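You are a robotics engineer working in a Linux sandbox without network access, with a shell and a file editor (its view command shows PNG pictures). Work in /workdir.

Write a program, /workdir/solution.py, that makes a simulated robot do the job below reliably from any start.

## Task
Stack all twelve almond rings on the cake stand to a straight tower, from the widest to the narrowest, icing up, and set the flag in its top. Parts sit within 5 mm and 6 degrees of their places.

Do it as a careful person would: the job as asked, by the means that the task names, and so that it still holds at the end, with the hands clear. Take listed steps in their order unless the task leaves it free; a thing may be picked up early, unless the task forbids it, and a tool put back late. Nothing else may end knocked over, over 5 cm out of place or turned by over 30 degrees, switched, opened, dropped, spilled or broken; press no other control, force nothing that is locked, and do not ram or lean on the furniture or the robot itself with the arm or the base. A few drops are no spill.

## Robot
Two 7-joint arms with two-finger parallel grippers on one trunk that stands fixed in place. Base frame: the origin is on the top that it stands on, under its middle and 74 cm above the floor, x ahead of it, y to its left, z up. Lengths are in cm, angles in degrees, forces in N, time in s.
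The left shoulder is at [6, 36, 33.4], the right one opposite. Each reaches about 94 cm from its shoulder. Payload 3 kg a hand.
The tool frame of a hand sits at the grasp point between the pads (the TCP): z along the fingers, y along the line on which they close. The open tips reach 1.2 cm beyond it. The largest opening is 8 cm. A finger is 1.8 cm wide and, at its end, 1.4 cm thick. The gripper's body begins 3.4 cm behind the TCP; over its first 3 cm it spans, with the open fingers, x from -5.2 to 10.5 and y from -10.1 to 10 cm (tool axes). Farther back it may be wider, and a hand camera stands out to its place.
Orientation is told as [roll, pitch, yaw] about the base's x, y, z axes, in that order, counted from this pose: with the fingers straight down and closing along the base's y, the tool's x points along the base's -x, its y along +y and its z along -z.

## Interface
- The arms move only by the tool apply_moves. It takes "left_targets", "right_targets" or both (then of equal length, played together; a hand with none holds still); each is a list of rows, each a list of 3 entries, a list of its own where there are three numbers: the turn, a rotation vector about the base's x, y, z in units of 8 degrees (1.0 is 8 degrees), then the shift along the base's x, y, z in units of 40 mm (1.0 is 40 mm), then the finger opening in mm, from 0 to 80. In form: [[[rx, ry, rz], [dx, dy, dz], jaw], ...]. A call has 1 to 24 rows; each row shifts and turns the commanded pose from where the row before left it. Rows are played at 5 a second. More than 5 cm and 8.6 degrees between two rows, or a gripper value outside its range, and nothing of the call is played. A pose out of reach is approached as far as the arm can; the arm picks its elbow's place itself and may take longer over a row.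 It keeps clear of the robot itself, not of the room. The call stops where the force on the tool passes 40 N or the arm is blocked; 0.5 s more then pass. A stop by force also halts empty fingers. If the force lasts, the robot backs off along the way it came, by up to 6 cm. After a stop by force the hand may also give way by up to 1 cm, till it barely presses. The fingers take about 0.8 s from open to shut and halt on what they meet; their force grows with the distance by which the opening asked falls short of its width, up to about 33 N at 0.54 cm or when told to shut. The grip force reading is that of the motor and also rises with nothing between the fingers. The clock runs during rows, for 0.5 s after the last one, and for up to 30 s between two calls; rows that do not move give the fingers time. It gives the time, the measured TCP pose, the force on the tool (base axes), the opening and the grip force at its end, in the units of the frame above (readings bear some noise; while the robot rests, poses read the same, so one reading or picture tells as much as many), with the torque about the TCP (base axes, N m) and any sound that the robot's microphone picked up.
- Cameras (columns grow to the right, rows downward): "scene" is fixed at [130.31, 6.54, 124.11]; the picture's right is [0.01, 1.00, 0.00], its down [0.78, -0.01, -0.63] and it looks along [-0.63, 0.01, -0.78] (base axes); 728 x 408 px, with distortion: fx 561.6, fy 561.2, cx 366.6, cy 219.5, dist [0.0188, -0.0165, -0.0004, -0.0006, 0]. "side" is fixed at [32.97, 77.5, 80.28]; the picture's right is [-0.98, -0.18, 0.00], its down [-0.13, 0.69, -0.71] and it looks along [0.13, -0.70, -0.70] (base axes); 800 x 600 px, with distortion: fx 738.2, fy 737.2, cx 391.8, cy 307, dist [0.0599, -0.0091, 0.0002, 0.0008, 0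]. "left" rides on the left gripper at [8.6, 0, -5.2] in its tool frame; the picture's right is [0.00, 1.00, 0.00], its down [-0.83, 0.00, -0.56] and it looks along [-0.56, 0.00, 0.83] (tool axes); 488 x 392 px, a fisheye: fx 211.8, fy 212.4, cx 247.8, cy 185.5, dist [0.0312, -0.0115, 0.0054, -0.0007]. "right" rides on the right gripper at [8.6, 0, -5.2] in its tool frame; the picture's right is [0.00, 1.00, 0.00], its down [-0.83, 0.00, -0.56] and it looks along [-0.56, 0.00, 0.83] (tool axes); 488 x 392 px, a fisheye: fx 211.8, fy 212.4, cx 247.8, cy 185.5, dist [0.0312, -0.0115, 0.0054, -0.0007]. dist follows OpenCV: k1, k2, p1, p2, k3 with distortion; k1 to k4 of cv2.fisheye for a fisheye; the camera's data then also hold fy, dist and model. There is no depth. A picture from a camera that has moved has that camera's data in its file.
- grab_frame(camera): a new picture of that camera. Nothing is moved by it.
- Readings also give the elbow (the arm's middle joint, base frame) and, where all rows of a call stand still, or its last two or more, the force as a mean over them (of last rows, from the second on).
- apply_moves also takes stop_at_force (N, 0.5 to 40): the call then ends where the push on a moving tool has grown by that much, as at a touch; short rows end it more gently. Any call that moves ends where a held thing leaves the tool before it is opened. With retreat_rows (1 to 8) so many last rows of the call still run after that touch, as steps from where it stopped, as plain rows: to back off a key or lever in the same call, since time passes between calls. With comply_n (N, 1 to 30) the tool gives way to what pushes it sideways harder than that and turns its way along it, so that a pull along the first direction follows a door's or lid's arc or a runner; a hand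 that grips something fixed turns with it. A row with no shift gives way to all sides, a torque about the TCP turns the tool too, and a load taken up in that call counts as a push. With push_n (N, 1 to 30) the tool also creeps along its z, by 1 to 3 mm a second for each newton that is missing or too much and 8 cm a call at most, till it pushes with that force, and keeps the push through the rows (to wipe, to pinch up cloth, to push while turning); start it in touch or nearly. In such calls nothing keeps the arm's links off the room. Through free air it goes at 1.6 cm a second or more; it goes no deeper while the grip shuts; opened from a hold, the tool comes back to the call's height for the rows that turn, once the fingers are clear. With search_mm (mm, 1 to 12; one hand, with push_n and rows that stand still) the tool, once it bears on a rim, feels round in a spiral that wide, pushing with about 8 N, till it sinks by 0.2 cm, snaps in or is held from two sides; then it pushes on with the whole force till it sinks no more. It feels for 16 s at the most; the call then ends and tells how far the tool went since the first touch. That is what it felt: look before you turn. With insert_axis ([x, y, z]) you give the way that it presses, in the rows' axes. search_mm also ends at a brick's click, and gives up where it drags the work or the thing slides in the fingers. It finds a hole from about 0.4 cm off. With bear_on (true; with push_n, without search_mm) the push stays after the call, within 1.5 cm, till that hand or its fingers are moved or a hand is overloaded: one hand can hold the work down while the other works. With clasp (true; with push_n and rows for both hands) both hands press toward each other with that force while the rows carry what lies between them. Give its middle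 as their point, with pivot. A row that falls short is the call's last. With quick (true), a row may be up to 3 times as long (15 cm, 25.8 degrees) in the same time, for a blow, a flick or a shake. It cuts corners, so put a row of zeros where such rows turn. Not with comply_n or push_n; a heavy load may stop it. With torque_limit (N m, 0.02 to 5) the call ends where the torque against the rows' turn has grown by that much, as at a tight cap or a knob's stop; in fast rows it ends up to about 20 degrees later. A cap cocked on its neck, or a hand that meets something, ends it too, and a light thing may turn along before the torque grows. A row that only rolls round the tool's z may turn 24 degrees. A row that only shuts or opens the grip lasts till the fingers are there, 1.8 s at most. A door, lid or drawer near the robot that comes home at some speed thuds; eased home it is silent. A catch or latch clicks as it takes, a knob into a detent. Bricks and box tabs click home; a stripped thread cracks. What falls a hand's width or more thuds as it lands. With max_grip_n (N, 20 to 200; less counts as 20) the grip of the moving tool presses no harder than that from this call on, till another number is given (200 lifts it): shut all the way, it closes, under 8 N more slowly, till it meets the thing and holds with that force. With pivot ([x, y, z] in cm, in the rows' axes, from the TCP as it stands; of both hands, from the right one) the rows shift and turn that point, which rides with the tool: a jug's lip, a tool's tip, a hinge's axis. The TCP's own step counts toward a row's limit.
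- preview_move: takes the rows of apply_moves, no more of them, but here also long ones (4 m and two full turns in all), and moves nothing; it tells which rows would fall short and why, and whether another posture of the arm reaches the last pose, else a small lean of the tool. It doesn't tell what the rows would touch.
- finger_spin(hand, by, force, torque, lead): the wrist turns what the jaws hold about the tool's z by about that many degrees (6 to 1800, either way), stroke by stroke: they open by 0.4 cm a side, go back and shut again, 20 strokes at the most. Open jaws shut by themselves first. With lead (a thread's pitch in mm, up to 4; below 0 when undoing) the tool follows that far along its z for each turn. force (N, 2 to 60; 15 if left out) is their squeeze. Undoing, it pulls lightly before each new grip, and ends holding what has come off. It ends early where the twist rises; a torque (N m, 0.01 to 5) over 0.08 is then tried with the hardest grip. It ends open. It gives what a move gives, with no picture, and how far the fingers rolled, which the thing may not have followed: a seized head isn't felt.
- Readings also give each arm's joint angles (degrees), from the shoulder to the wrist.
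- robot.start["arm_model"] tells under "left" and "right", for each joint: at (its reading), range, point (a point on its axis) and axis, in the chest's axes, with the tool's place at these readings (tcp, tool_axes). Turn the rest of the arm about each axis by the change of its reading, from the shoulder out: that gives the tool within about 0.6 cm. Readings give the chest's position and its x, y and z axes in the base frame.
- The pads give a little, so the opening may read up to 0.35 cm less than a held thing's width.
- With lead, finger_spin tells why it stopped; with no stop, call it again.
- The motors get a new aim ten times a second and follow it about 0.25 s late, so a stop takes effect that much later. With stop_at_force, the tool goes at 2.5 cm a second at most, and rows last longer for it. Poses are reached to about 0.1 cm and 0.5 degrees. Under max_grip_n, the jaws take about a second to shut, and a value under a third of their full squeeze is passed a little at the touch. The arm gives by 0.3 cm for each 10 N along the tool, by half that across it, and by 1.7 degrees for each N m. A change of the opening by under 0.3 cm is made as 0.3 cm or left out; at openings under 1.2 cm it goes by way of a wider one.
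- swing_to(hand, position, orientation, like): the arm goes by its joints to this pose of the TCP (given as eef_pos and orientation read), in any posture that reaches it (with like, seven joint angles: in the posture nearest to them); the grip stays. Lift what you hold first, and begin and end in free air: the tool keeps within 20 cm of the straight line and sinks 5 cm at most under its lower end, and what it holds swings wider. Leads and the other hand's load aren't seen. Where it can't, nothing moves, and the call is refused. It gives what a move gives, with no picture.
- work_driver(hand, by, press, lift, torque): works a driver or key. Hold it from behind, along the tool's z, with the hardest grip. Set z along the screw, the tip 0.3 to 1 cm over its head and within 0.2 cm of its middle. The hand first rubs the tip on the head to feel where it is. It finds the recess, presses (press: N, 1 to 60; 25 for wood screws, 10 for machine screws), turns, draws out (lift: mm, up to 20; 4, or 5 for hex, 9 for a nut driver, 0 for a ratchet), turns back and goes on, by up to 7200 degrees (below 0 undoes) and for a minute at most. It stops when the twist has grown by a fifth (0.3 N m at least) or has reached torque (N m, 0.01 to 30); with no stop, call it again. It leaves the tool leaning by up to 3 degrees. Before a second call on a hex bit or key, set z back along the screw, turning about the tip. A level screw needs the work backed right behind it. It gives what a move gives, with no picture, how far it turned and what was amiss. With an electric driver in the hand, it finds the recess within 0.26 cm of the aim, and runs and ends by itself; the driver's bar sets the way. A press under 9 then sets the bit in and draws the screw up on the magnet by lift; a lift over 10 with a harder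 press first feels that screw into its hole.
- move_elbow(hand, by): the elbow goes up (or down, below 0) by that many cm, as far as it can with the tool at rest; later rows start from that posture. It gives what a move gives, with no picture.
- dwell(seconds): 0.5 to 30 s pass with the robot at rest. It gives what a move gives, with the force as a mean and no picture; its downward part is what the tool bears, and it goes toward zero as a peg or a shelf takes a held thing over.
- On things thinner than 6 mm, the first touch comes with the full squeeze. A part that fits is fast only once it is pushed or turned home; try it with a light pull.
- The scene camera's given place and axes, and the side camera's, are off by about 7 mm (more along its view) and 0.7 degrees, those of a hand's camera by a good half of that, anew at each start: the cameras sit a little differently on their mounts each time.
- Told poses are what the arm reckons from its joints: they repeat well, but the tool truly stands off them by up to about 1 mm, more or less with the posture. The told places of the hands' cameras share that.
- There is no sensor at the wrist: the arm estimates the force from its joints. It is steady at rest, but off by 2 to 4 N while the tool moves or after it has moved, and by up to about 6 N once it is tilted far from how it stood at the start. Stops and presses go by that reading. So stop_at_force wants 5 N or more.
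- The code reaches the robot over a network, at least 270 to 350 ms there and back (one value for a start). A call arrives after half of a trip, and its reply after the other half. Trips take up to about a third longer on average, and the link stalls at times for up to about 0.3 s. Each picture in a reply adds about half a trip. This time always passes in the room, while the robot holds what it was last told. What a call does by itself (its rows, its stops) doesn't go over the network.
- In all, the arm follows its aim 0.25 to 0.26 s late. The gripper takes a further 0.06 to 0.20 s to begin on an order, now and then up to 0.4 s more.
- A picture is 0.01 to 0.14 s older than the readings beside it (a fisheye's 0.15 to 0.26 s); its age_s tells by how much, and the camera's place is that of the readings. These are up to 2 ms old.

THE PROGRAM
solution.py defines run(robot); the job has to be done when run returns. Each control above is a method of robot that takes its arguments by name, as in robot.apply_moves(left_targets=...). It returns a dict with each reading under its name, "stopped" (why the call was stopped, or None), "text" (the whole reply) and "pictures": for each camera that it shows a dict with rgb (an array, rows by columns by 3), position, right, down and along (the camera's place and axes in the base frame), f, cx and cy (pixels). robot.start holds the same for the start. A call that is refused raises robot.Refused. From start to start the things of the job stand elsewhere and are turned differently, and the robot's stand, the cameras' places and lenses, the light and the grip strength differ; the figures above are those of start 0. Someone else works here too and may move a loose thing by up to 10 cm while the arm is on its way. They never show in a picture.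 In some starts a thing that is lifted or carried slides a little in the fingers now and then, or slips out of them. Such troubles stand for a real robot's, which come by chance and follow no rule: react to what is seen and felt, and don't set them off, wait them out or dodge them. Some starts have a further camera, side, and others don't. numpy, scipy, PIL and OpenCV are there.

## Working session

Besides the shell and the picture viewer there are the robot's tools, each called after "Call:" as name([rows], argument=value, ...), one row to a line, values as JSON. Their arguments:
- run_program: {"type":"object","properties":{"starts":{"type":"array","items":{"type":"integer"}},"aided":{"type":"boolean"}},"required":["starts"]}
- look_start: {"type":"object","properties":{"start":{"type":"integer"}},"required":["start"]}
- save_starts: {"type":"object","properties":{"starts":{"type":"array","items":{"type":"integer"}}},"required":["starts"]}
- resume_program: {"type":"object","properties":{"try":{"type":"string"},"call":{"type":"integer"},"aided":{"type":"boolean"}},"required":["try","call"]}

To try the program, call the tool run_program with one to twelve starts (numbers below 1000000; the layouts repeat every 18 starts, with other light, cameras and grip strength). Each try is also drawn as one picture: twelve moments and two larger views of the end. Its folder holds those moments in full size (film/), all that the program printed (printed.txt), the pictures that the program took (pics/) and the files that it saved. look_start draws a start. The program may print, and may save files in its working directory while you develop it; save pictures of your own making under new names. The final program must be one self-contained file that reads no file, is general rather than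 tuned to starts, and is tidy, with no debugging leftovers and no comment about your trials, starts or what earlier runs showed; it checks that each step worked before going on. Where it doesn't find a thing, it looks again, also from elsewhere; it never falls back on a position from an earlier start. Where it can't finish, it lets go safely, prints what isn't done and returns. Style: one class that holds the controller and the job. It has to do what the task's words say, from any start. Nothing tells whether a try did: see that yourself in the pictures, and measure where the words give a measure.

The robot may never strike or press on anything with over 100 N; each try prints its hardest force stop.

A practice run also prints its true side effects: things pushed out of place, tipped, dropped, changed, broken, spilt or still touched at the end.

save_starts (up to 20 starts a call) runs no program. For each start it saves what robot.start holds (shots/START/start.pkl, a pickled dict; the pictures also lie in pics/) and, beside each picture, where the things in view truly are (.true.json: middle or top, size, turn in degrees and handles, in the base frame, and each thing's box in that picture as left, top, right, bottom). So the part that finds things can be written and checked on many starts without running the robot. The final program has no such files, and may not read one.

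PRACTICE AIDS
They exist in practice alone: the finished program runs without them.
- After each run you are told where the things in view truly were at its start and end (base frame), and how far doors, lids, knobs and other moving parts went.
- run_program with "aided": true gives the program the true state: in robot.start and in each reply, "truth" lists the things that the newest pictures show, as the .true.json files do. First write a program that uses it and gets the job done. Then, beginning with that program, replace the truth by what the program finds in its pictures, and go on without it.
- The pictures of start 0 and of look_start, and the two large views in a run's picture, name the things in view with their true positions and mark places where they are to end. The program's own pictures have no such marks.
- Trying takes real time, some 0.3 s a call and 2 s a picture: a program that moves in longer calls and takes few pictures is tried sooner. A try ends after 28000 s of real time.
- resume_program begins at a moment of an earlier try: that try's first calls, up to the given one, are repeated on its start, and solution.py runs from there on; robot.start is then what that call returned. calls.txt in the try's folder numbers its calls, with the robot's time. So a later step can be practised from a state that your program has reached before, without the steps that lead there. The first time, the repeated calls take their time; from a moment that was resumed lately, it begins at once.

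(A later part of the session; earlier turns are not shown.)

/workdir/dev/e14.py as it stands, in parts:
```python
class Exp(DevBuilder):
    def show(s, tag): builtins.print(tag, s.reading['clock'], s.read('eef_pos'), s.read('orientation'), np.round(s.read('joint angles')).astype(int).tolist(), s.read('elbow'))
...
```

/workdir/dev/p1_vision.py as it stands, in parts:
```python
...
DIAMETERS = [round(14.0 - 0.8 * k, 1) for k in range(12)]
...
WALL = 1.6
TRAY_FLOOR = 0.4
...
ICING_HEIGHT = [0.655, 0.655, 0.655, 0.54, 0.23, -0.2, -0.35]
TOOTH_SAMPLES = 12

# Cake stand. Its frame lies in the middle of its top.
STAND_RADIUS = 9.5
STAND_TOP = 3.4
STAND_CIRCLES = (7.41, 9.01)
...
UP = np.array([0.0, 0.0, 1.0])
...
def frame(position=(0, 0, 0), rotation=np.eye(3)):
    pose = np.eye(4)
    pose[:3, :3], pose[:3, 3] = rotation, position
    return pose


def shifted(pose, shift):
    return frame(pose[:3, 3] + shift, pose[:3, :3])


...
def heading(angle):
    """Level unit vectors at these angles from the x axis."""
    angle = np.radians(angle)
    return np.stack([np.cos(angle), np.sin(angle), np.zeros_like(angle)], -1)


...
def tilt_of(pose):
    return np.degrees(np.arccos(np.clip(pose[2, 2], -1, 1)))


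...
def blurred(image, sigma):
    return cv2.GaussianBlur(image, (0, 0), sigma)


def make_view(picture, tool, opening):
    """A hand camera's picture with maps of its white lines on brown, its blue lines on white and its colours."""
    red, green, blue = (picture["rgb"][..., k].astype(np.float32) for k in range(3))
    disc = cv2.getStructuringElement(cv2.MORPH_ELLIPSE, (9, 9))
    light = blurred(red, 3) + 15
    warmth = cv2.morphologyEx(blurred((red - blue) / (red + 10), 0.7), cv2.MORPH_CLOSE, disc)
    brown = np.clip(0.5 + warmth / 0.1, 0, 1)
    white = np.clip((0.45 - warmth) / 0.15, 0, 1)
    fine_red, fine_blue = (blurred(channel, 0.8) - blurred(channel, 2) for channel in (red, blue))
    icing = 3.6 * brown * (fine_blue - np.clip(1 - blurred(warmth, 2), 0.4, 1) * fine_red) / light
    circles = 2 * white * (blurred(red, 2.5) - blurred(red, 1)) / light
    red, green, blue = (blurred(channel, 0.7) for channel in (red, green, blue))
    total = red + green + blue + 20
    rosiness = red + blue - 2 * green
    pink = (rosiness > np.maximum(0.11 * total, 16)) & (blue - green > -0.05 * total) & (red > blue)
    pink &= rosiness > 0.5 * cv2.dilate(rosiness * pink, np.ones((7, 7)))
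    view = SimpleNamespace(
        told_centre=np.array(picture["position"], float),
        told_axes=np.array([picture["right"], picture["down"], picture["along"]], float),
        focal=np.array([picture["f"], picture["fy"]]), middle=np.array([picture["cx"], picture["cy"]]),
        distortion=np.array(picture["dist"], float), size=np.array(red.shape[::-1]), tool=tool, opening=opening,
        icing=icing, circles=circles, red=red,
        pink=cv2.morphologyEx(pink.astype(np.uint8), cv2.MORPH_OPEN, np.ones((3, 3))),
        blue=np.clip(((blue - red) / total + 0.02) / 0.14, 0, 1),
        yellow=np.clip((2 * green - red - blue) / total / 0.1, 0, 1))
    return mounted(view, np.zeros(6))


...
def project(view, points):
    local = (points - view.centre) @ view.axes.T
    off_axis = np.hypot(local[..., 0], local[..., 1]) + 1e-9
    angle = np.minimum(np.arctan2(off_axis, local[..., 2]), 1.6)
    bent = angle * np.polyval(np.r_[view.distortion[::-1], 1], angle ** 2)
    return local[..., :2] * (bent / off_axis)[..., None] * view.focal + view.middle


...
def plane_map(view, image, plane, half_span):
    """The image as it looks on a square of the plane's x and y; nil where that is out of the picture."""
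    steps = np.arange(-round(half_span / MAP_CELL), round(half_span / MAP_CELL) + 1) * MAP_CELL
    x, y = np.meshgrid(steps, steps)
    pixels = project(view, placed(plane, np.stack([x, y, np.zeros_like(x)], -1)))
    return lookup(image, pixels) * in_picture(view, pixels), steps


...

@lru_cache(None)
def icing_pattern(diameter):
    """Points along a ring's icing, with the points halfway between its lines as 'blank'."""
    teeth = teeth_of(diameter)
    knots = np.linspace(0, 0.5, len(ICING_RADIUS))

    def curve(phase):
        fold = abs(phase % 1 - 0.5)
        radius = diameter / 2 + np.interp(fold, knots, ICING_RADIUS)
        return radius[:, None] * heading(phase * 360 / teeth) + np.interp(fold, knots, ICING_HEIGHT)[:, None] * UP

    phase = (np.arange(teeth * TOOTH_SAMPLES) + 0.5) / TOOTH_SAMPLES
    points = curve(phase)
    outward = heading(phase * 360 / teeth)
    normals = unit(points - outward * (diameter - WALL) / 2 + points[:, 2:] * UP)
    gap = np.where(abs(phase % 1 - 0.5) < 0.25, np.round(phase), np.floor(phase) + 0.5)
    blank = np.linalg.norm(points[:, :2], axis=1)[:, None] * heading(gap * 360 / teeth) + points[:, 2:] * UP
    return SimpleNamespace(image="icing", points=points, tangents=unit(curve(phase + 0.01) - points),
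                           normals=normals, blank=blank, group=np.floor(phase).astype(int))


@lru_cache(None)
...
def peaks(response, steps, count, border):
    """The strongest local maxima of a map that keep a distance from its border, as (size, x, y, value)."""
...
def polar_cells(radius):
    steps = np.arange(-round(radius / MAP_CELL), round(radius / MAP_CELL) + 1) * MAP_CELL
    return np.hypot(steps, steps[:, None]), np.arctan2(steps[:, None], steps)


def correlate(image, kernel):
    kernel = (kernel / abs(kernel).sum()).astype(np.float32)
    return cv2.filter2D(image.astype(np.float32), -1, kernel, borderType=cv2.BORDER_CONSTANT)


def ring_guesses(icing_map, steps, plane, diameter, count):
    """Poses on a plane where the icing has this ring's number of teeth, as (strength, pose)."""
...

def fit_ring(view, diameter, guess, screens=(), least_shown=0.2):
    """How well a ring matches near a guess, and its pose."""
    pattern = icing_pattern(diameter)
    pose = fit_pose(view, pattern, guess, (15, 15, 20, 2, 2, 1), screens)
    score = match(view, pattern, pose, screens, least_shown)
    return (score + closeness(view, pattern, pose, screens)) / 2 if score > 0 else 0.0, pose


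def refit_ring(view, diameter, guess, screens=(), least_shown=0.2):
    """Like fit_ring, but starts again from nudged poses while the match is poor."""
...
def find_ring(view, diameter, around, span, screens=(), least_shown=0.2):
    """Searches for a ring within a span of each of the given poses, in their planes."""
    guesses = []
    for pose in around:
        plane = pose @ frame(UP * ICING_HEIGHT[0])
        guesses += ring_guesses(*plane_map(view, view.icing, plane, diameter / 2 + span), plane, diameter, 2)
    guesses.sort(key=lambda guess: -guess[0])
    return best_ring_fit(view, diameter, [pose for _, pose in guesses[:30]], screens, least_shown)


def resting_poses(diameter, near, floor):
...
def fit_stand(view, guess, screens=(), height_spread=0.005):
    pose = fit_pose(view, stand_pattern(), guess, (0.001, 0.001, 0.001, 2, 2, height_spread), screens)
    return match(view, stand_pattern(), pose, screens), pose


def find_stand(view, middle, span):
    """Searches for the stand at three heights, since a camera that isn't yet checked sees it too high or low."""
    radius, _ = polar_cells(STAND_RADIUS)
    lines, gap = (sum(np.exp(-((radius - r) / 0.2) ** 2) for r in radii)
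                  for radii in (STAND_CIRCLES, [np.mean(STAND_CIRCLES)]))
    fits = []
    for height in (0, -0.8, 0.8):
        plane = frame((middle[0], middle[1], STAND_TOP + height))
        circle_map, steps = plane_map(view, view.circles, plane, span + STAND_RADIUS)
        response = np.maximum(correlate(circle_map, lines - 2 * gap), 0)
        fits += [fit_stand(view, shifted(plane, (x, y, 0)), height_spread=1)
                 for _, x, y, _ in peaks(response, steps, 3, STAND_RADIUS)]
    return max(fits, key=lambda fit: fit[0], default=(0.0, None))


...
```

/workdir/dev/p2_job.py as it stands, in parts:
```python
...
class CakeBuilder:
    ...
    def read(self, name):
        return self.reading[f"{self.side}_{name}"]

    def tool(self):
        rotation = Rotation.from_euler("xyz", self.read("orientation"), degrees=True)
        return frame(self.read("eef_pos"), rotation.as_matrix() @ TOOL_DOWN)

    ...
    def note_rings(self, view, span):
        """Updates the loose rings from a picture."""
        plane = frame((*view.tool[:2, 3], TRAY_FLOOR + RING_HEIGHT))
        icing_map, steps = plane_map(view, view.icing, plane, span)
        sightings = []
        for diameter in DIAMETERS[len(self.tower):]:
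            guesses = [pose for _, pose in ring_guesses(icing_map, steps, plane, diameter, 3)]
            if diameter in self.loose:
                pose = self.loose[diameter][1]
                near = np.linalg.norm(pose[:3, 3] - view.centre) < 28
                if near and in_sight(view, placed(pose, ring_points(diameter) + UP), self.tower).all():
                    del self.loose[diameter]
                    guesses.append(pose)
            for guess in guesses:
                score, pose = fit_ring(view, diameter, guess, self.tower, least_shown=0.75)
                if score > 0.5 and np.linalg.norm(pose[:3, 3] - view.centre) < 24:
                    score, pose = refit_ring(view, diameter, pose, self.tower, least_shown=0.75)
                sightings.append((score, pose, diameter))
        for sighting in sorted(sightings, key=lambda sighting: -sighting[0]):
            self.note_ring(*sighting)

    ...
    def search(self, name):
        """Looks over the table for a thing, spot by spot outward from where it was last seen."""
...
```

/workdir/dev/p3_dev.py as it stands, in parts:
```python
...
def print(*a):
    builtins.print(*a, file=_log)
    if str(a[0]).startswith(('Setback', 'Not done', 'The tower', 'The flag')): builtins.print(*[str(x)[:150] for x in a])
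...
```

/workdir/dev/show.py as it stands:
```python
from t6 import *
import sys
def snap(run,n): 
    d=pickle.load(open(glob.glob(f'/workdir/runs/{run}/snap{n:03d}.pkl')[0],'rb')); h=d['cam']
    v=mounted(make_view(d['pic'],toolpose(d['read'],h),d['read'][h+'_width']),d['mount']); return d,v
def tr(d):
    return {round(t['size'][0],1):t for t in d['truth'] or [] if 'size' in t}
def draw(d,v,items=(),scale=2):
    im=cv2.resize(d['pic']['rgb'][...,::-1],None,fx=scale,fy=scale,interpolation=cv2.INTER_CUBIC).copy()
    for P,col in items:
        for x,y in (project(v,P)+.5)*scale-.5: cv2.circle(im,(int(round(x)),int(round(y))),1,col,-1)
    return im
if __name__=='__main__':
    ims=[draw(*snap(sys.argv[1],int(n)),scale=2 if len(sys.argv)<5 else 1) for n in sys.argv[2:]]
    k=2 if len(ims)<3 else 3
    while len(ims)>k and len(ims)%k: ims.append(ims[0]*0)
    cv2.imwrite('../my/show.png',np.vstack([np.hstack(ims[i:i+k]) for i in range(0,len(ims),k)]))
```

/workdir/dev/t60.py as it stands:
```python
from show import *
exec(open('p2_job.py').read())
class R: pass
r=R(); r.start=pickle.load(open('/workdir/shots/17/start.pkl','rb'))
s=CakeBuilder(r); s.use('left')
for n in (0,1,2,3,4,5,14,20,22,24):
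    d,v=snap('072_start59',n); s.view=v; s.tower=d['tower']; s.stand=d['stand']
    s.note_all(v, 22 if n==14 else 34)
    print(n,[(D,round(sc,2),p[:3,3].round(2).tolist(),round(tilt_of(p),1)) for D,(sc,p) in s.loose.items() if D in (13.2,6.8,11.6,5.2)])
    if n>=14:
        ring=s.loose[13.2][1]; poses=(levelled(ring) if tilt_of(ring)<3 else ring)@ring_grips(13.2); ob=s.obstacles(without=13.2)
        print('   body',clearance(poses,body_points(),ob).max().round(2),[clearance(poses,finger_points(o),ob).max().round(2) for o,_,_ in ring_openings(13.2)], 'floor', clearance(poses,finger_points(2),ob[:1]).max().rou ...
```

```bash
cd /workdir/dev; cp p1_vision.py p1_v5.py; cp p2_job.py p2_v5.py
python3 - <<'E'
s=open('p2_job.py').read()
old='''                if score > 0.5 and np.linalg.norm(pose[:3, 3] - view.centre) < 24:
                    score, pose = refit_ring(view, diameter, pose, self.tower, least_shown=0.75)
'''
new='''                if np.linalg.norm(pose[:3, 3] - view.centre) > 24:
                    pose = guess
                elif score > 0.5:
                    score, pose = refit_ring(view, diameter, pose, self.tower, least_shown=0.75)
'''
assert old in s
s=s.replace(old,new).replace('"""Updates the loose rings from a picture."""','"""Updates the loose rings from a picture. Those too far off to tell their height count as lying on a tray."""')
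open('p2_job.py','w').write(s)
E
sed -i 's/for n in (0,1,2,3,4,5,14,20,22,24)/for n in (0,3,14,20,25)/' t60.py; timeout 500 python3 t60.py | sed 's/np.float64//g'; grep -n -E "snap (7[6-9]|8[0-9]|9[0-2]) " ../runs/072_start68/log.txt | head -20; python3 show.py 072_start68 78 79 80 81 82 83
```

```text
0 [(5.2, (0.84), [60.38, 18.3, 1.05], (0.0)), (11.6, (0.8), [60.38, 18.3, 1.05], (0.0)), (6.8, (0.78), [57.88, 37.3, 1.05], (0.0)), (13.2, (0.71), [57.88, 37.3, 1.05], (0.0))]
3 [(5.2, (0.84), [60.38, 18.3, 1.05], (0.0)), (6.8, (0.78), [57.88, 37.3, 1.05], (0.0)), (11.6, (0.8), [60.22, 18.14, 1.05], (0.0)), (13.2, (0.76), [57.72, 37.14, 1.05], (0.0))]
14 [(5.2, (0.84), [60.38, 18.3, 1.05], (0.0)), (6.8, (0.78), [57.88, 37.3, 1.05], (0.0)), (11.6, (0.8), [60.22, 18.14, 1.05], (0.0)), (13.2, (0.76), [57.72, 37.14, 1.05], (0.0))]
   body 3.5 [(-0.02), (0.3)] floor 0.6
20 [(5.2, (0.84), [60.38, 18.3, 1.05], (0.0)), (11.6, (0.8), [60.22, 18.14, 1.05], (0.0)), (6.8, (0.85), [57.62, 37.49, 1.05], (0.0)), (13.2, (0.82), [57.74, 37.49, 1.05], (0.0))]
   body 3.5 [(-0.11), (0.2)] floor 0.6
25 [(5.2, (0.84), [60.38, 18.3, 1.05], (0.0)), (11.6, (0.8), [60.22, 18.14, 1.05], (0.0)), (6.8, (0.95), [57.67, 37.55, 1.12], (0.6)), (13.2, (0.95), [57.74, 37.49, 0.99], (0.5))]
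   body 3.37 [(-0.14), (0.17)] floor 0.54
409:      snap 76 ['pick_ring', 'approach_ring']
415:      snap 77 ['carry_to', 'see_held_ring']
426:      snap 78 ['check_tower', 'look_down_at']
433:      snap 79 ['search', 'look_down_at']
439:      snap 80 ['search', 'look_down_at']
445:      snap 81 ['search', 'look_down_at']
451:      snap 82 ['search', 'look_down_at']
457:      snap 83 ['search', 'look_down_at']
463:      snap 84 ['search', 'look_down_at']
469:      snap 85 ['search', 'look_down_at']
475:      snap 86 ['search', 'look_down_at']
481:      snap 87 ['search', 'look_down_at']
487:      snap 88 ['search', 'look_down_at']
493:      snap 89 ['search', 'look_down_at']
499:      snap 90 ['search', 'look_down_at']
508:      snap 91 ['search', 'look_down_at']
515:      snap 92 ['search', 'look_down_at']
```

View /workdir/my/show.png

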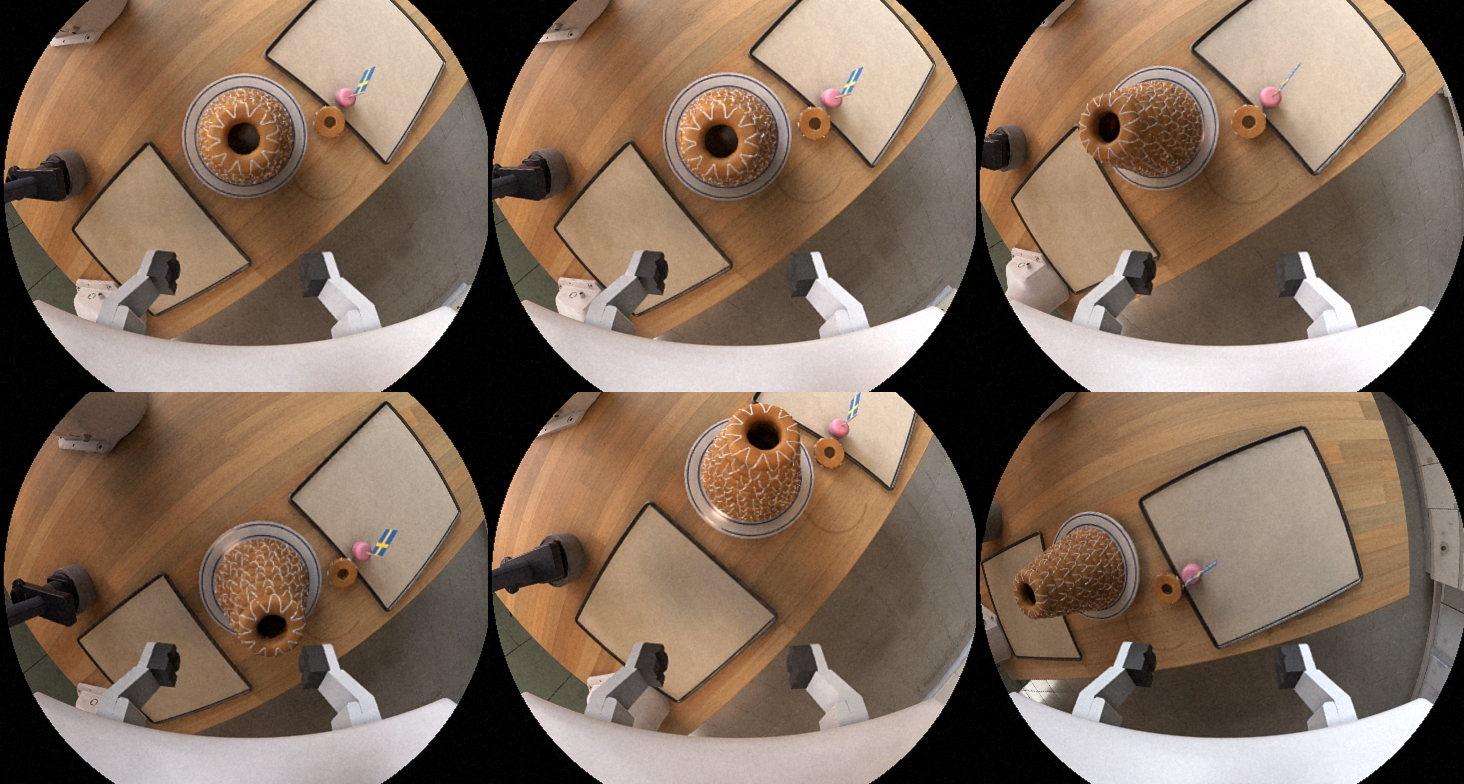

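```bash
cd /workdir/dev; cat > t61.py <<'E'
import glob,re,sys
for pat in sys.argv[1:]:
  for f in sorted(glob.glob(f'/workdir/runs/{pat}/log.txt')):
    L=open(f).read().split('\n'); ring=None
    for i,l in enumerate(L):
        if l.startswith('== '): ring=l[3:12]; i0=i
        if '!!' in l and 'left the tool' in l:
            mv=[x for x in L[i0:i+2] if 'mv#' in x]
            def P(x):
                m=re.search(r't(\d+) (\w+) \[(.*?)\].* w ([\d.]+) ([\d.]+)',x); return int(m[1]),m[2],[float(a) for a in m[3].split(',')],float(m[4]),float(m[5])
            ms=[P(x) for x in mv]
            g=max([k for k in range(len(ms)-1) if ms[k][2][2]<2.2 and ms[k][4]>1.5] or [0])
            tru=[x for x in L[i:i+14] if 'TRUE' in x]
            print(f.split('/')[3],ring,'grip %.0f last %.0f'%(ms[g][4],ms[-2][4]),'dt',ms[-1][0]-ms[g][0],'z %.1f'%ms[-1][2][2],'|',re.search(r'row \d+ of \d+',l) and re.search(r'row \d+ of \d+',l)[0],'|',tru and tru[0].split('->')[1][:40])
E
python3 t61.py '059_*' '060_*' '063_*' '070_*' '072_*'; ls -d ../runs/{059,060,063,070,072}_* | wc -l
```

```text
059_start35 ring 6.0 grip 8 last 8 dt 1 z 4.8 | None | []
060_start31 ring 5.2 grip 12 last 12 dt 1 z 4.7 | None | []
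063_start49 ring 8.4 grip 6 last 6 dt 6 z 5.2 | None | []
063_start49 ring 5.2 grip 5 last 5 dt 1 z 4.9 | None | []
063_start52 ring 9.2 grip 9 last 9 dt 5 z 10.6 | None | []
063_start52 ring 8.4 grip 10 last 10 dt 2 z 4.9 | None | []
070_start58 ring 14.0 grip 5 last 5 dt 2 z 4.7 | None | []
070_start60 ring 14.0 grip 6 last 7 dt 4 z 5.2 | None | []
072_start65 ring 10.8 grip 9 last 9 dt 1 z 4.7 | None | []
072_start67 ring 13.2 grip 11 last 11 dt 5 z 10.5 | None | []
072_start67 ring 12.4 grip 10 last 10 dt 1 z 4.7 | None | []
072_start68 ring 6.0 grip 8 last 7 dt 5 z 7.7 | None | []
072_start68 ring 5.2 grip 5 last 4 dt 6 z 20.2 | None |  [50.9, 10.0, 1.1] tilt 168 yaw 153.0
44
```

```bash
cd /workdir/dev; cat inject.py; grep -l -i "inject" ../runs/*/log.txt | wc -l; grep -i -h -c inject ../runs/*/log.txt | paste -sd+ | bc; grep -E "TRUE.*tilt ([4-9][0-9]|1[0-9][0-9]) " ../runs/*/log.txt | awk '{$1=$1};1' | cut -c9-140 | head -30
```

```text
import sys
_rng = None
_old_apply = Spy.apply_moves
def _apply(s, **k):
    global _rng
    if _rng is None: _rng = np.random.default_rng(int(abs(s.start['left_eef_pos'][0] * 100 + s.start['left_eef_pos'][1] * 7000)) + SALT)
    h = 'left' if 'left_targets' in k else 'right'; rows = k[h + '_targets']; load = s.job.load
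    names = [f.name for f in traceback.extract_stack()]
    if load and load.name != FLAG and 'carry_to' in names and len(rows) > 7 and s.job.tries == 0 and _rng.random() < DROP_P:
        n = int(_rng.integers(0, len(rows) * DROP_SHARE))
        rows = [[r[0], r[1], min(80, 10 * load.freed_at + 8) if i >= n else r[2]] for i, r in enumerate(rows[:n + 3])]
        builtins.print('INJECT', load.name, n, len(k[h + '_targets'])); print('INJECT', load.name, n)
        o = dict(_old_apply(s, **{h + '_targets': rows})); o['stopped'] = 'the held thing left the tool (injected)'
        return o
    return _old_apply(s, **k)
Spy.apply_moves = _apply
CALL_LIMIT, TIME_LIMIT = 1500, 2400
6
053_start17/log.txt: TRUE 6.5 [50.0, 16.6, 2.3] -> [50.0, 16.6, 5.3] tilt 47 yaw 21.0
053_start17/log.txt: TRUE 6.5 [50.0, 16.6, 5.3] -> [49.9, 16.6, 7.4] tilt 47 yaw 21.0
053_start17/log.txt: TRUE 6.5 [38.4, 7.5, 26.3] -> [50.0, 16.5, 5.3] tilt 47 yaw 22.0
053_start17/log.txt: TRUE 6.5 [50.0, 16.5, 5.3] -> [50.0, 16.6, 2.4] tilt 47 yaw 22.0
053_start17/log.txt: TRUE 6.5 [49.9, 16.6, 2.3] -> [49.9, 16.7, 5.3] tilt 47 yaw 21.0
053_start17/log.txt: TRUE 6.5 [49.9, 16.7, 5.3] -> [49.9, 16.7, 7.3] tilt 47 yaw 21.0
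053_start17/log.txt: TRUE 6.5 [38.0, 8.1, 26.2] -> [49.9, 16.7, 5.3] tilt 47 yaw 21.0
053_start17/log.txt: TRUE 6.5 [49.9, 16.7, 5.3] -> [49.9, 16.6, 2.3] tilt 47 yaw 21.0
053_start17/log.txt: TRUE 6.5 [49.8, 16.7, 2.3] -> [49.9, 16.8, 5.3] tilt 47 yaw 22.0
053_start17/log.txt: TRUE 6.5 [49.9, 16.8, 5.3] -> [49.9, 16.7, 7.3] tilt 47 yaw 22.0
053_start17/log.txt: TRUE 6.5 [36.7, 8.4, 26.2] -> [49.9, 16.8, 5.3] tilt 47 yaw 22.0
053_start17/log.txt: TRUE 6.5 [49.9, 16.8, 5.3] -> [49.9, 16.8, 2.3] tilt 47 yaw 22.0
053_start17/log.txt: TRUE 6.5 [49.8, 16.8, 2.3] -> [49.7, 16.9, 5.4] tilt 47 yaw 22.0
053_start17/log.txt: TRUE 6.5 [49.7, 16.9, 5.4] -> [49.7, 16.9, 7.3] tilt 47 yaw 22.0
053_start17/log.txt: TRUE 6.5 [47.7, 14.4, 10.0] -> [49.8, 16.9, 5.3] tilt 47 yaw 21.0
053_start17/log.txt: TRUE 6.5 [49.8, 16.9, 5.3] -> [49.8, 16.9, 2.3] tilt 47 yaw 21.0
054_start17/log.txt: TRUE 6.5 [53.6, 18.7, 1.4] -> [53.6, 18.7, 4.4] tilt 95 yaw 145.0
054_start17/log.txt: TRUE 6.5 [35.8, 7.6, 26.3] -> [53.5, 18.7, 4.5] tilt 95 yaw 146.0
054_start17/log.txt: TRUE 6.5 [53.5, 18.7, 4.5] -> [53.6, 18.8, 1.5] tilt 95 yaw 146.0
054_start17/log.txt: TRUE 6.5 [53.6, 18.8, 1.5] -> [53.6, 18.8, 4.4] tilt 95 yaw 144.0
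054_start17/log.txt: TRUE 6.5 [35.8, 7.7, 26.3] -> [53.6, 18.9, 4.4] tilt 95 yaw 144.0
054_start17/log.txt: TRUE 6.5 [53.6, 18.9, 4.4] -> [53.6, 18.9, 1.5] tilt 95 yaw 144.0
054_start17/log.txt: TRUE 6.5 [53.4, 19.0, 1.5] -> [53.5, 18.9, 4.5] tilt 95 yaw 145.0
054_start17/log.txt: TRUE 6.5 [35.2, 6.6, 26.1] -> [53.4, 19.0, 4.5] tilt 95 yaw 145.0
054_start17/log.txt: TRUE 6.5 [53.4, 19.0, 4.5] -> [53.4, 19.0, 1.5] tilt 95 yaw 145.0
054_start17/log.txt: TRUE 6.5 [53.4, 19.2, 1.5] -> [52.9, 19.5, 1.4] tilt 95 yaw 141.0
054_start17/log.txt: TRUE 6.5 [52.9, 19.5, 1.4] -> [53.1, 19.2, 1.7] tilt 95 yaw 146.0
054_start17/log.txt: TRUE 6.5 [53.1, 19.2, 1.7] -> [52.8, 19.4, 1.4] tilt 95 yaw 146.0
054_start17/log.txt: TRUE 6.5 [53.1, 19.2, 1.5] -> [53.1, 19.2, 4.5] tilt 95 yaw 149.0
054_start17/log.txt: TRUE 6.5 [36.5, 5.3, 26.1] -> [49.8, 16.5, 13.9] tilt 78 yaw 165.0bash: bc: command not found
```

```bash
cd /workdir/dev; cat > t62.py <<'E'
import glob,re
for f in sorted(glob.glob('/workdir/runs/*/log.txt')):
    L=open(f).read().split('\n')
    for i,l in enumerate(L):
        if l.startswith('INJECT'):
            D=l.split()[1]; z=re.search(r'\[(.*?)\]',[x for x in L[i:i+6] if 'mv#' in x][0])[1]
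            t=[x.split('->')[1].strip() for x in L[i:i+25] if 'TRUE '+D+' ' in x]
            print(f.split('/')[3],D,z,'->',t[:1])
E
python3 t62.py; ls ../runs/072_start68 | head; ls ../runs/072_start68 | tail -4; tail -3 ../runs/072_start68/calls.txt | cut -c1-200; sed -n 415,427p ../runs/072_start68/log.txt | cut -c1-200
```

```text
058_start22 12.4 34.82, -8.85, 8.65 -> ['[32.1, -8.4, 1.7] tilt 10 yaw 138.0']
058_start22 10.8 56.59, 15.64, 6.43 -> ['[66.5, 21.4, 1.1] tilt 0 yaw -173.0']
058_start22 6.8 52.42, 19.42, 10.79 -> ['[55.5, 24.4, 1.1] tilt 0 yaw 4.0']
058_start22 5.2 40.06, 6.93, 20.17 -> ['[52.7, 9.8, 1.2] tilt 166 yaw 135.0']
058_start23 13.2 40.12, 10.11, 7.6 -> ['[41.8, 10.2, 4.5] tilt 22 yaw 42.0']
058_start23 11.6 42.65, 8.95, 10.08 -> ['[43.4, 7.7, 5.3] tilt 39 yaw 143.0']
058_start23 9.2 47.07, 19.01, 12.55 -> ['[1435.5, -77.8, -6073.3] tilt 3 yaw -94.0']
058_start24 13.2 57.11, 27.65, 8.28 -> ['[57.4, 37.4, 1.1] tilt 0 yaw 91.0']
calls.txt
film
film.png
log.txt
pics
printed.txt
snap000.pkl
snap001.pkl
snap002.pkl
snap003.pkl
snap115.pkl
snap116.pkl
snap117.pkl
solution.py
451 1128.9 s preview_move
452 1134.7 s apply_moves
453 1138.3 s apply_moves
      snap 77 ['carry_to', 'see_held_ring']
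    see_held_ring follow_ring 0.92 (array([62.65, 14.74,  4.03]), np.float64(0.5))
      TRUE 5.2 [62.7, 14.7, 4.0] -> [51.1, 10.5, 1.4] tilt 161 yaw 148.0
   !! 465.2 stopped in row 15 (left hand): the held thing left the tool; the commanded pose is now the measured one | heard thud | clock: 465.2
      mv#301 t465 17 [37.81, 7.11, 20.21] [-0.2, -0.2, -151.1] w 4.96 0.1 F [0.9, -0.3, -0.2] q [4, -10, 39, 149, 10, 39, -116] pv 2
Setback: the move was cut short (stopped in row 15 (left hand): the held thing left the tool; the commanded pose is now the measured one).
      TRUE 5.2 [51.1, 10.5, 1.4] -> [50.9, 10.0, 1.1] tilt 168 yaw 153.0
      mv#302 t467 4 [37.78, 7.11, 20.21] [-0.2, -0.3, -151.1] w 5.95 0.0 F [1.0, 0.0, 0.1] q [4, -10, 39, 149, 10, 39, -116] pv 0
      mv#303 t469 3 [37.78, 7.11, 20.2] [-0.2, -0.3, -151.1] w 6.45 0.1 F [1.1, -0.1, -0.1] q [4, -10, 39, 149, 10, 39, -116] pv 0
      mv#304 t471 5 [37.78, 7.08, 26.2] [-0.2, -0.3, -151.1] w 6.45 0.1 F [-0.3, 0.4, -0.3] q [6, -18, 36, 146, 14, 50, -119] pv 0
      mv#306 t475 15 [37.32, 0.61, 26.84] [-0.2, 20.4, -88.4] w 6.45 0.1 F [-0.5, 1.1, 0.3] q [-11, 2, 64, 125, -14, 72, -28] pv 1
      snap 78 ['check_tower', 'look_down_at']
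    check_tower find_ring 0.53 (array([37.36,  6.83, 16.39]), np.float64(17.4))Traceback (most recent call last):
  File "/workdir/dev/t62.py", line 6, in <module>
    D=l.split()[1]; z=re.search(r'\[(.*?)\]',[x for x in L[i:i+6] if 'mv#' in x][0])[1]
                                             ~~~~~~~~~~~~~~~~~~~~~~~~~~~~~~~~~~~^^^
IndexError: list index out of range
```

```bash
cd /workdir/dev; ls ../runs/058_start22/snap* | tail -2; grep -n "snap" ../runs/058_start22/log.txt | tail -8 | cut -c1-100; cat > t63.py <<'E'
from show import *
def edge_map(rgb):
    red, green, blue = (blurred(rgb[...,k].astype(np.float32),0.8) for k in range(3))
    shade=np.log(red+15); warmth=(red-blue)/(red+10)
    return sum(np.hypot(*np.gradient(m)) for m in (shade,2*warmth)), shade, warmth
if __name__=='__main__':
  rows=[]
  for a in sys.argv[1:]:
    run,n=a.split(':'); d,v=snap(run,int(n)); t=[t for t in d['truth'] if t.get('tilt',0)>150][0]
    x,y=project(v,np.array(t['centre'])).astype(int); e,s,w=edge_map(d['pic']['rgb'])
    cut=lambda m: cv2.resize(cv2.getRectSubPix(m,(70,70),(int(x),int(y))),None,fx=4,fy=4,interpolation=cv2.INTER_CUBIC)
    g=lambda m: np.repeat(np.clip(cut(m.astype(np.float32)),0,255).astype(np.uint8)[...,None],3,2)
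    rows.append(np.vstack([cut(np.ascontiguousarray(d['pic']['rgb'][...,::-1])),g(e*600),g(w*300)]))
  cv2.imwrite('../my/show.png',np.hstack(rows))
E
python3 t63.py 072_start68:79 072_start68:80 072_start68:81 072_start68:82 072_start68:83 072_start68:84
```

```text
../runs/058_start22/snap127.pkl
../runs/058_start22/snap128.pkl
692:      snap 121 ['search', 'look_down_at']
698:      snap 122 ['search', 'look_down_at']
704:      snap 123 ['search', 'look_down_at']
710:      snap 124 ['search', 'look_down_at']
717:      snap 125 ['search', 'look_down_at']
726:      snap 126 ['search', 'look_down_at']
735:      snap 127 ['search', 'look_down_at']
744:      snap 128 ['search', 'look_down_at']
```

View /workdir/my/show.png

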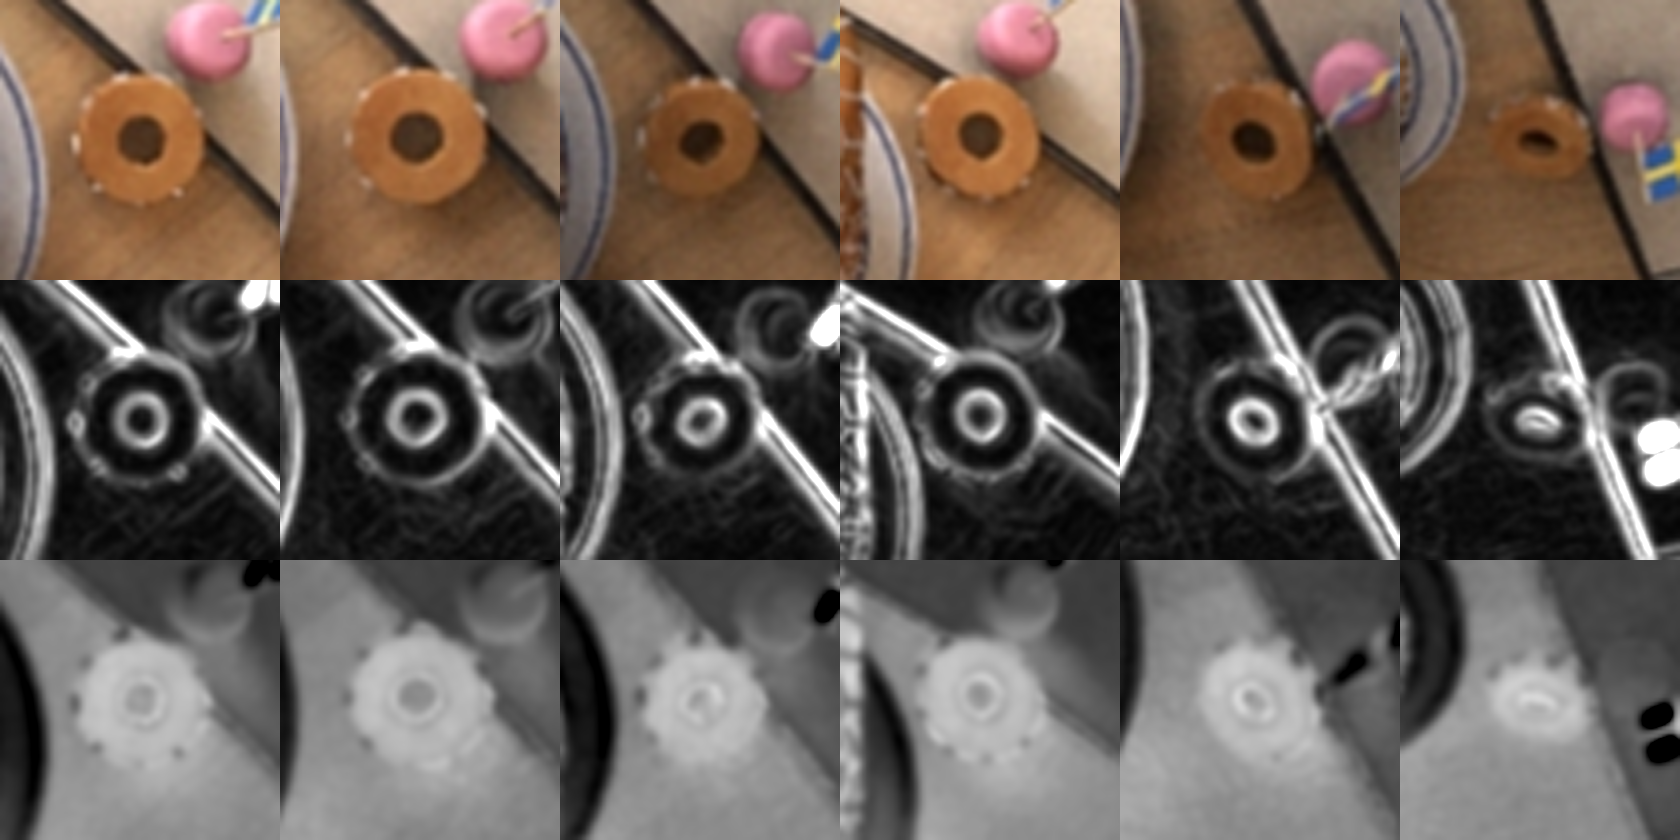

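```bash
cd /workdir/dev; python3 - <<'E'
s=open('p1_vision.py').read()
def rep(old,new,cnt=1):
    global s
    assert s.count(old)==cnt,(old,s.count(old))
    s=s.replace(old,new)
rep('''TOOTH_SAMPLES = 12
''','''TOOTH_SAMPLES = 12
PLAIN_EDGE_HEIGHT = -0.55
FLIP = np.diag([1.0, -1.0, -1.0, 1.0])
''')
rep('''"""A hand camera's picture with maps of its white lines on brown, its blue lines on white and its colours."""''',
    '''"""A hand camera's picture with maps of its white lines on brown, blue lines on white, edges and colours."""''')
rep('''    total = red + green + blue + 20
''','''    slope = sum(np.hypot(*np.gradient(image)) for image in (np.log(red + 15), 2 * (red - blue) / (red + 10)))
    total = red + green + blue + 20
''')
rep("icing=icing, circles=circles, red=red,","icing=icing, circles=circles, edges=0.25 * slope / (slope + 0.12), red=red,")
rep('''@lru_cache(None)
def stand_pattern():
    angles = np.tile(np.arange(0.0, 360, 3), 2)
    radii = np.repeat(STAND_CIRCLES, len(angles) // 2)[:, None]
    return SimpleNamespace(image="circles", points=radii * heading(angles), tangents=heading(angles + 90),
                           normals=np.tile(UP, (len(angles), 1)), blank=np.mean(STAND_CIRCLES) * heading(angles),
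                           group=(angles // 15).astype(int))
''','''@lru_cache(None)
def circle_pattern(image, radii, height):
    """Points on two circles, with the circle between them as 'blank'. They face down if their height is below nil."""
    angles = np.tile(np.arange(0.0, 360, 3), 2)
    points = np.repeat(radii, len(angles) // 2)[:, None] * heading(angles) + height * UP
    return SimpleNamespace(image=image, points=points, tangents=heading(angles + 90), radii=radii, height=height,
                           normals=np.tile(-UP if height < 0 else UP, (len(angles), 1)),
                           blank=np.mean(radii) * heading(angles) + height * UP, group=(angles // 15).astype(int))


def stand_pattern():
    return circle_pattern("circles", STAND_CIRCLES, 0.0)


def plain_pattern(diameter):
    return circle_pattern("edges", (diameter / 2 - WALL, diameter / 2), PLAIN_EDGE_HEIGHT)


def shows_icing(view, pose):
    return (view.centre - pose[:3, 3]) @ pose[:3, 2] > 0
''')
rep('''def fit_ring(view, diameter, guess, screens=(), least_shown=0.2):
    """How well a ring matches near a guess, and its pose."""
    pattern = icing_pattern(diameter)
''','''def circle_guesses(view, pattern, pose, span, count):
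    """Poses within a span of a pose, in its plane, where a pattern of two circles shows, as (strength, pose)."""
    border = max(pattern.radii) + 0.5
    radius, _ = polar_cells(border)
    lines, gap = (sum(np.exp(-((radius - r) / 0.2) ** 2) for r in radii)
                  for radii in (pattern.radii, [np.mean(pattern.radii)]))
    line_map, steps = plane_map(view, getattr(view, pattern.image), pose @ frame(UP * pattern.height), span + border)
    response = np.maximum(correlate(line_map, (lines - 2 * gap) / np.maximum(radius, 0.5)), 0)
    return [(size, pose @ frame((x, y, 0))) for size, x, y, _ in peaks(response, steps, count, border)]


def fit_ring(view, diameter, guess, screens=(), least_shown=0.2):
    """How well a ring matches near a guess, by its icing or by the edges of its plain side, and its pose."""
    pattern = icing_pattern(diameter) if shows_icing(view, guess) else plain_pattern(diameter)
''')
rep('''    for pose in around:
        plane = pose @ frame(UP * ICING_HEIGHT[0])
        guesses += ring_guesses(*plane_map(view, view.icing, plane, diameter / 2 + span), plane, diameter, 2)
''','''    for pose in around:
        if shows_icing(view, pose):
            plane = pose @ frame(UP * ICING_HEIGHT[0])
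            guesses += ring_guesses(*plane_map(view, view.icing, plane, diameter / 2 + span), plane, diameter, 2)
        else:
            guesses += circle_guesses(view, plain_pattern(diameter), pose, span, 2)
''')
rep('''    radius, _ = polar_cells(STAND_RADIUS)
    lines, gap = (sum(np.exp(-((radius - r) / 0.2) ** 2) for r in radii)
                  for radii in (STAND_CIRCLES, [np.mean(STAND_CIRCLES)]))
    fits = []
    for height in (0, -0.8, 0.8):
        plane = frame((middle[0], middle[1], STAND_TOP + height))
        circle_map, steps = plane_map(view, view.circles, plane, span + STAND_RADIUS)
        response = np.maximum(correlate(circle_map, lines - 2 * gap), 0)
        fits += [fit_stand(view, shifted(plane, (x, y, 0)), height_spread=1)
                 for _, x, y, _ in peaks(response, steps, 3, STAND_RADIUS)]
''','''    fits = [fit_stand(view, guess, screens, height_spread=1) for height in (0, -0.8, 0.8)
            for _, guess in circle_guesses(view, stand_pattern(), frame((*middle[:2], STAND_TOP + height)), span, 3)]
''')
rep("def find_stand(view, middle, span):","def find_stand(view, middle, span, screens=()):")
open('p1_vision.py','w').write(s)
E
cat > t64.py <<'E'
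from show import *
import re
for a in sys.argv[1:]:
  run,n0,n1=a.split(':')
  for n in range(int(n0),int(n1)):
    d,v=snap(run,n); T=[t for t in d['truth'] if t.get('tilt',0)>150]; D=DIAMETERS[len(d['tower'])]
    t0=time.time(); plane=frame((*v.tool[:2,3],TRAY_FLOOR+.65))@FLIP
    g=circle_guesses(v,plain_pattern(D),plane,34,3)
    f=[fit_ring(v,D,p,d['tower'],.75) for _,p in g]
    print(n,D,T and (T[0]['centre'],T[0]['tilt'],'dist %.0f'%np.linalg.norm(v.centre-T[0]['centre'])),' | '.join('%.3f %.2f %s %.0f'%(sz,sc,p[:3,3].round(1),tilt_of(p)) for (sz,_),(sc,p) in zip(g,f)),'%.1fs'%(time.time()-t0))
E
timeout 300 python3 t64.py 072_start68:78:92 058_start22:104:112
```

```text
78 5.2 ([50.9, 10.0, 1.1], 168, 'dist 36') 0.054 0.90 [50.7 10.2  1. ] 167 | 0.024 0.00 [41.6  7.   1. ] 180 | 0.024 0.00 [33.3  3.3  0.6] 166 0.2s
79 5.2 ([50.9, 10.0, 1.1], 168, 'dist 35') 0.057 0.91 [50.9 10.3  0.6] 165 | 0.023 0.00 [40.   9.4  1.1] 179 | 0.022 0.00 [  6.1 -26.8   1.5] 169 0.1s
80 5.2 ([50.9, 10.0, 1.1], 168, 'dist 33') 0.055 0.86 [50.9 10.2 -0.1] 167 | 0.021 0.00 [ 65.1 -12.8   1. ] 180 | 0.020 0.00 [ 66.2 -14.4   1. ] 180 0.1s
81 5.2 ([50.9, 10.0, 1.1], 168, 'dist 37') 0.050 0.82 [51.2 10.1  0.4] 164 | 0.021 0.00 [51.  -5.9  1. ] 180 | 0.021 0.00 [35.4 -5.4  0.7] 137 0.1s
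82 5.2 ([50.9, 10.0, 1.1], 168, 'dist 38') 0.056 0.89 [51.  10.3  0.5] 169 | 0.021 0.00 [39.2  8.7  1. ] 180 | 0.021 0.00 [36.5 10.3  1. ] 180 0.1s
83 5.2 ([50.9, 10.0, 1.1], 168, 'dist 36') 0.044 0.81 [50.6  9.7 -0. ] 168 | 0.026 0.00 [49.7 -5.7  1. ] 180 | 0.022 0.00 [77.7  9.9  1. ] 180 0.1s
84 5.2 ([50.9, 10.0, 1.1], 168, 'dist 44') 0.033 0.78 [50.7 10.2  1.2] 165 | 0.027 0.46 [59.6  9.5 -1.5] 162 | 0.023 0.00 [32.5  4.   1. ] 180 0.1s
85 5.2 ([50.9, 10.0, 1.1], 168, 'dist 47') 0.026 0.00 [49.3  9.4  2.5] 168 | 0.024 0.42 [  2.6 -30.4   1.2] 170 | 0.022 0.00 [ 16.4 -36.2   1. ] 180 0.1s
86 5.2 ([50.9, 10.0, 1.1], 168, 'dist 38') 0.059 0.84 [50.8 10.2  0.8] 164 | 0.020 0.35 [48.7 12.9  0.6] 159 | 0.019 0.00 [ 36.6 -31.8   1. ] 180 0.1s
87 5.2 ([50.9, 10.0, 1.1], 168, 'dist 35') 0.050 0.84 [50.7 10.1  0.7] 170 | 0.027 0.39 [53.2 15.1  4.4] 160 | 0.023 0.00 [ 54.6 -20.    1. ] 180 0.1s
88 5.2 ([50.9, 10.0, 1.1], 168, 'dist 43') 0.033 0.75 [50.9 10.   0.8] 168 | 0.023 0.00 [39.4  4.6  1. ] 180 | 0.019 0.00 [64.  25.1  1. ] 180 0.1s
89 5.2 ([50.9, 10.0, 1.1], 168, 'dist 51') 0.022 0.48 [  5.6 -25.6   2.5] 169 | 0.020 0.00 [38.9 11.5  1. ] 180 | 0.019 0.00 [ 26.2 -17.8   1. ] 180 0.1s
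90 5.2 ([50.9, 10.0, 1.1], 168, 'dist 45') 0.018 0.00 [ 15.2 -36.5   1. ] 180 | 0.017 0.00 [30.1  6.4  1.9] 169 | 0.017 0.00 [ 46.2 -44.5   1. ] 180 0.1s
91 5.2 ([50.9, 10.0, 1.1], 168, 'dist 46') 0.037 0.77 [50.4 10.3  0.5] 175 | 0.017 0.00 [55.4 18.1  1. ] 180 | 0.016 0.00 [57.9 15.1  1. ] 180 0.1s
104 5.2 ([52.7, 9.8, 1.2], 166, 'dist 54') 0.020 0.00 [22.2 -5.   1. ] 180 | 0.017 0.00 [27.7 -4.9  1. ] 180 | 0.017 0.00 [ 16.7 -30.4   1. ] 180 0.1s
105 5.2 ([52.7, 9.8, 1.2], 166, 'dist 54') 0.019 0.33 [ 58.8 -11.9   0.6] 172 | 0.017 0.21 [ 39.2 -13.8   1.4] 160 | 0.017 0.00 [44.5 -9.2  1. ] 180 0.2s
106 5.2 ([52.7, 9.8, 1.2], 166, 'dist 49') 0.026 0.00 [52.8  9.9  1. ] 173 | 0.020 0.00 [ 46.7 -27.9   2.1] 175 | 0.017 0.50 [73.7  5.4  0.3] 166 0.2s
107 5.2 ([52.7, 9.8, 1.2], 166, 'dist 37') 0.057 0.83 [53.  10.   0.2] 168 | 0.021 0.00 [ 54.2 -14.9   1. ] 180 | 0.021 0.00 [35.   2.2  0.6] 168 0.1s
108 5.2 ([52.7, 9.8, 1.2], 166, 'dist 36') 0.060 0.85 [52.9 10.   0.3] 168 | 0.027 0.00 [32.5  1.6  0.2] 163 | 0.026 0.00 [31.2  4.   1.9] 168 0.1s
109 5.2 ([52.7, 9.8, 1.2], 166, 'dist 34') 0.059 0.91 [52.7  9.9  0.4] 158 | 0.023 0.00 [ 36.2 -17.4   1. ] 180 | 0.023 0.00 [ 32.2 -21.    1. ] 171 0.1s
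110 5.2 ([52.7, 9.8, 1.2], 166, 'dist 38') 0.052 0.79 [53.4  9.7 -0.3] 163 | 0.023 0.00 [21.9 -9.7  1. ] 180 | 0.020 0.00 [53.9 -4.3  1. ] 180 0.1s
111 5.2 ([52.7, 9.8, 1.2], 166, 'dist 39') 0.062 0.87 [52.8 10.1  0.7] 170 | 0.024 0.00 [44.2 14.3  1.3] 124 | 0.020 0.16 [43.8 20.2  0.3] 157 0.2s
```

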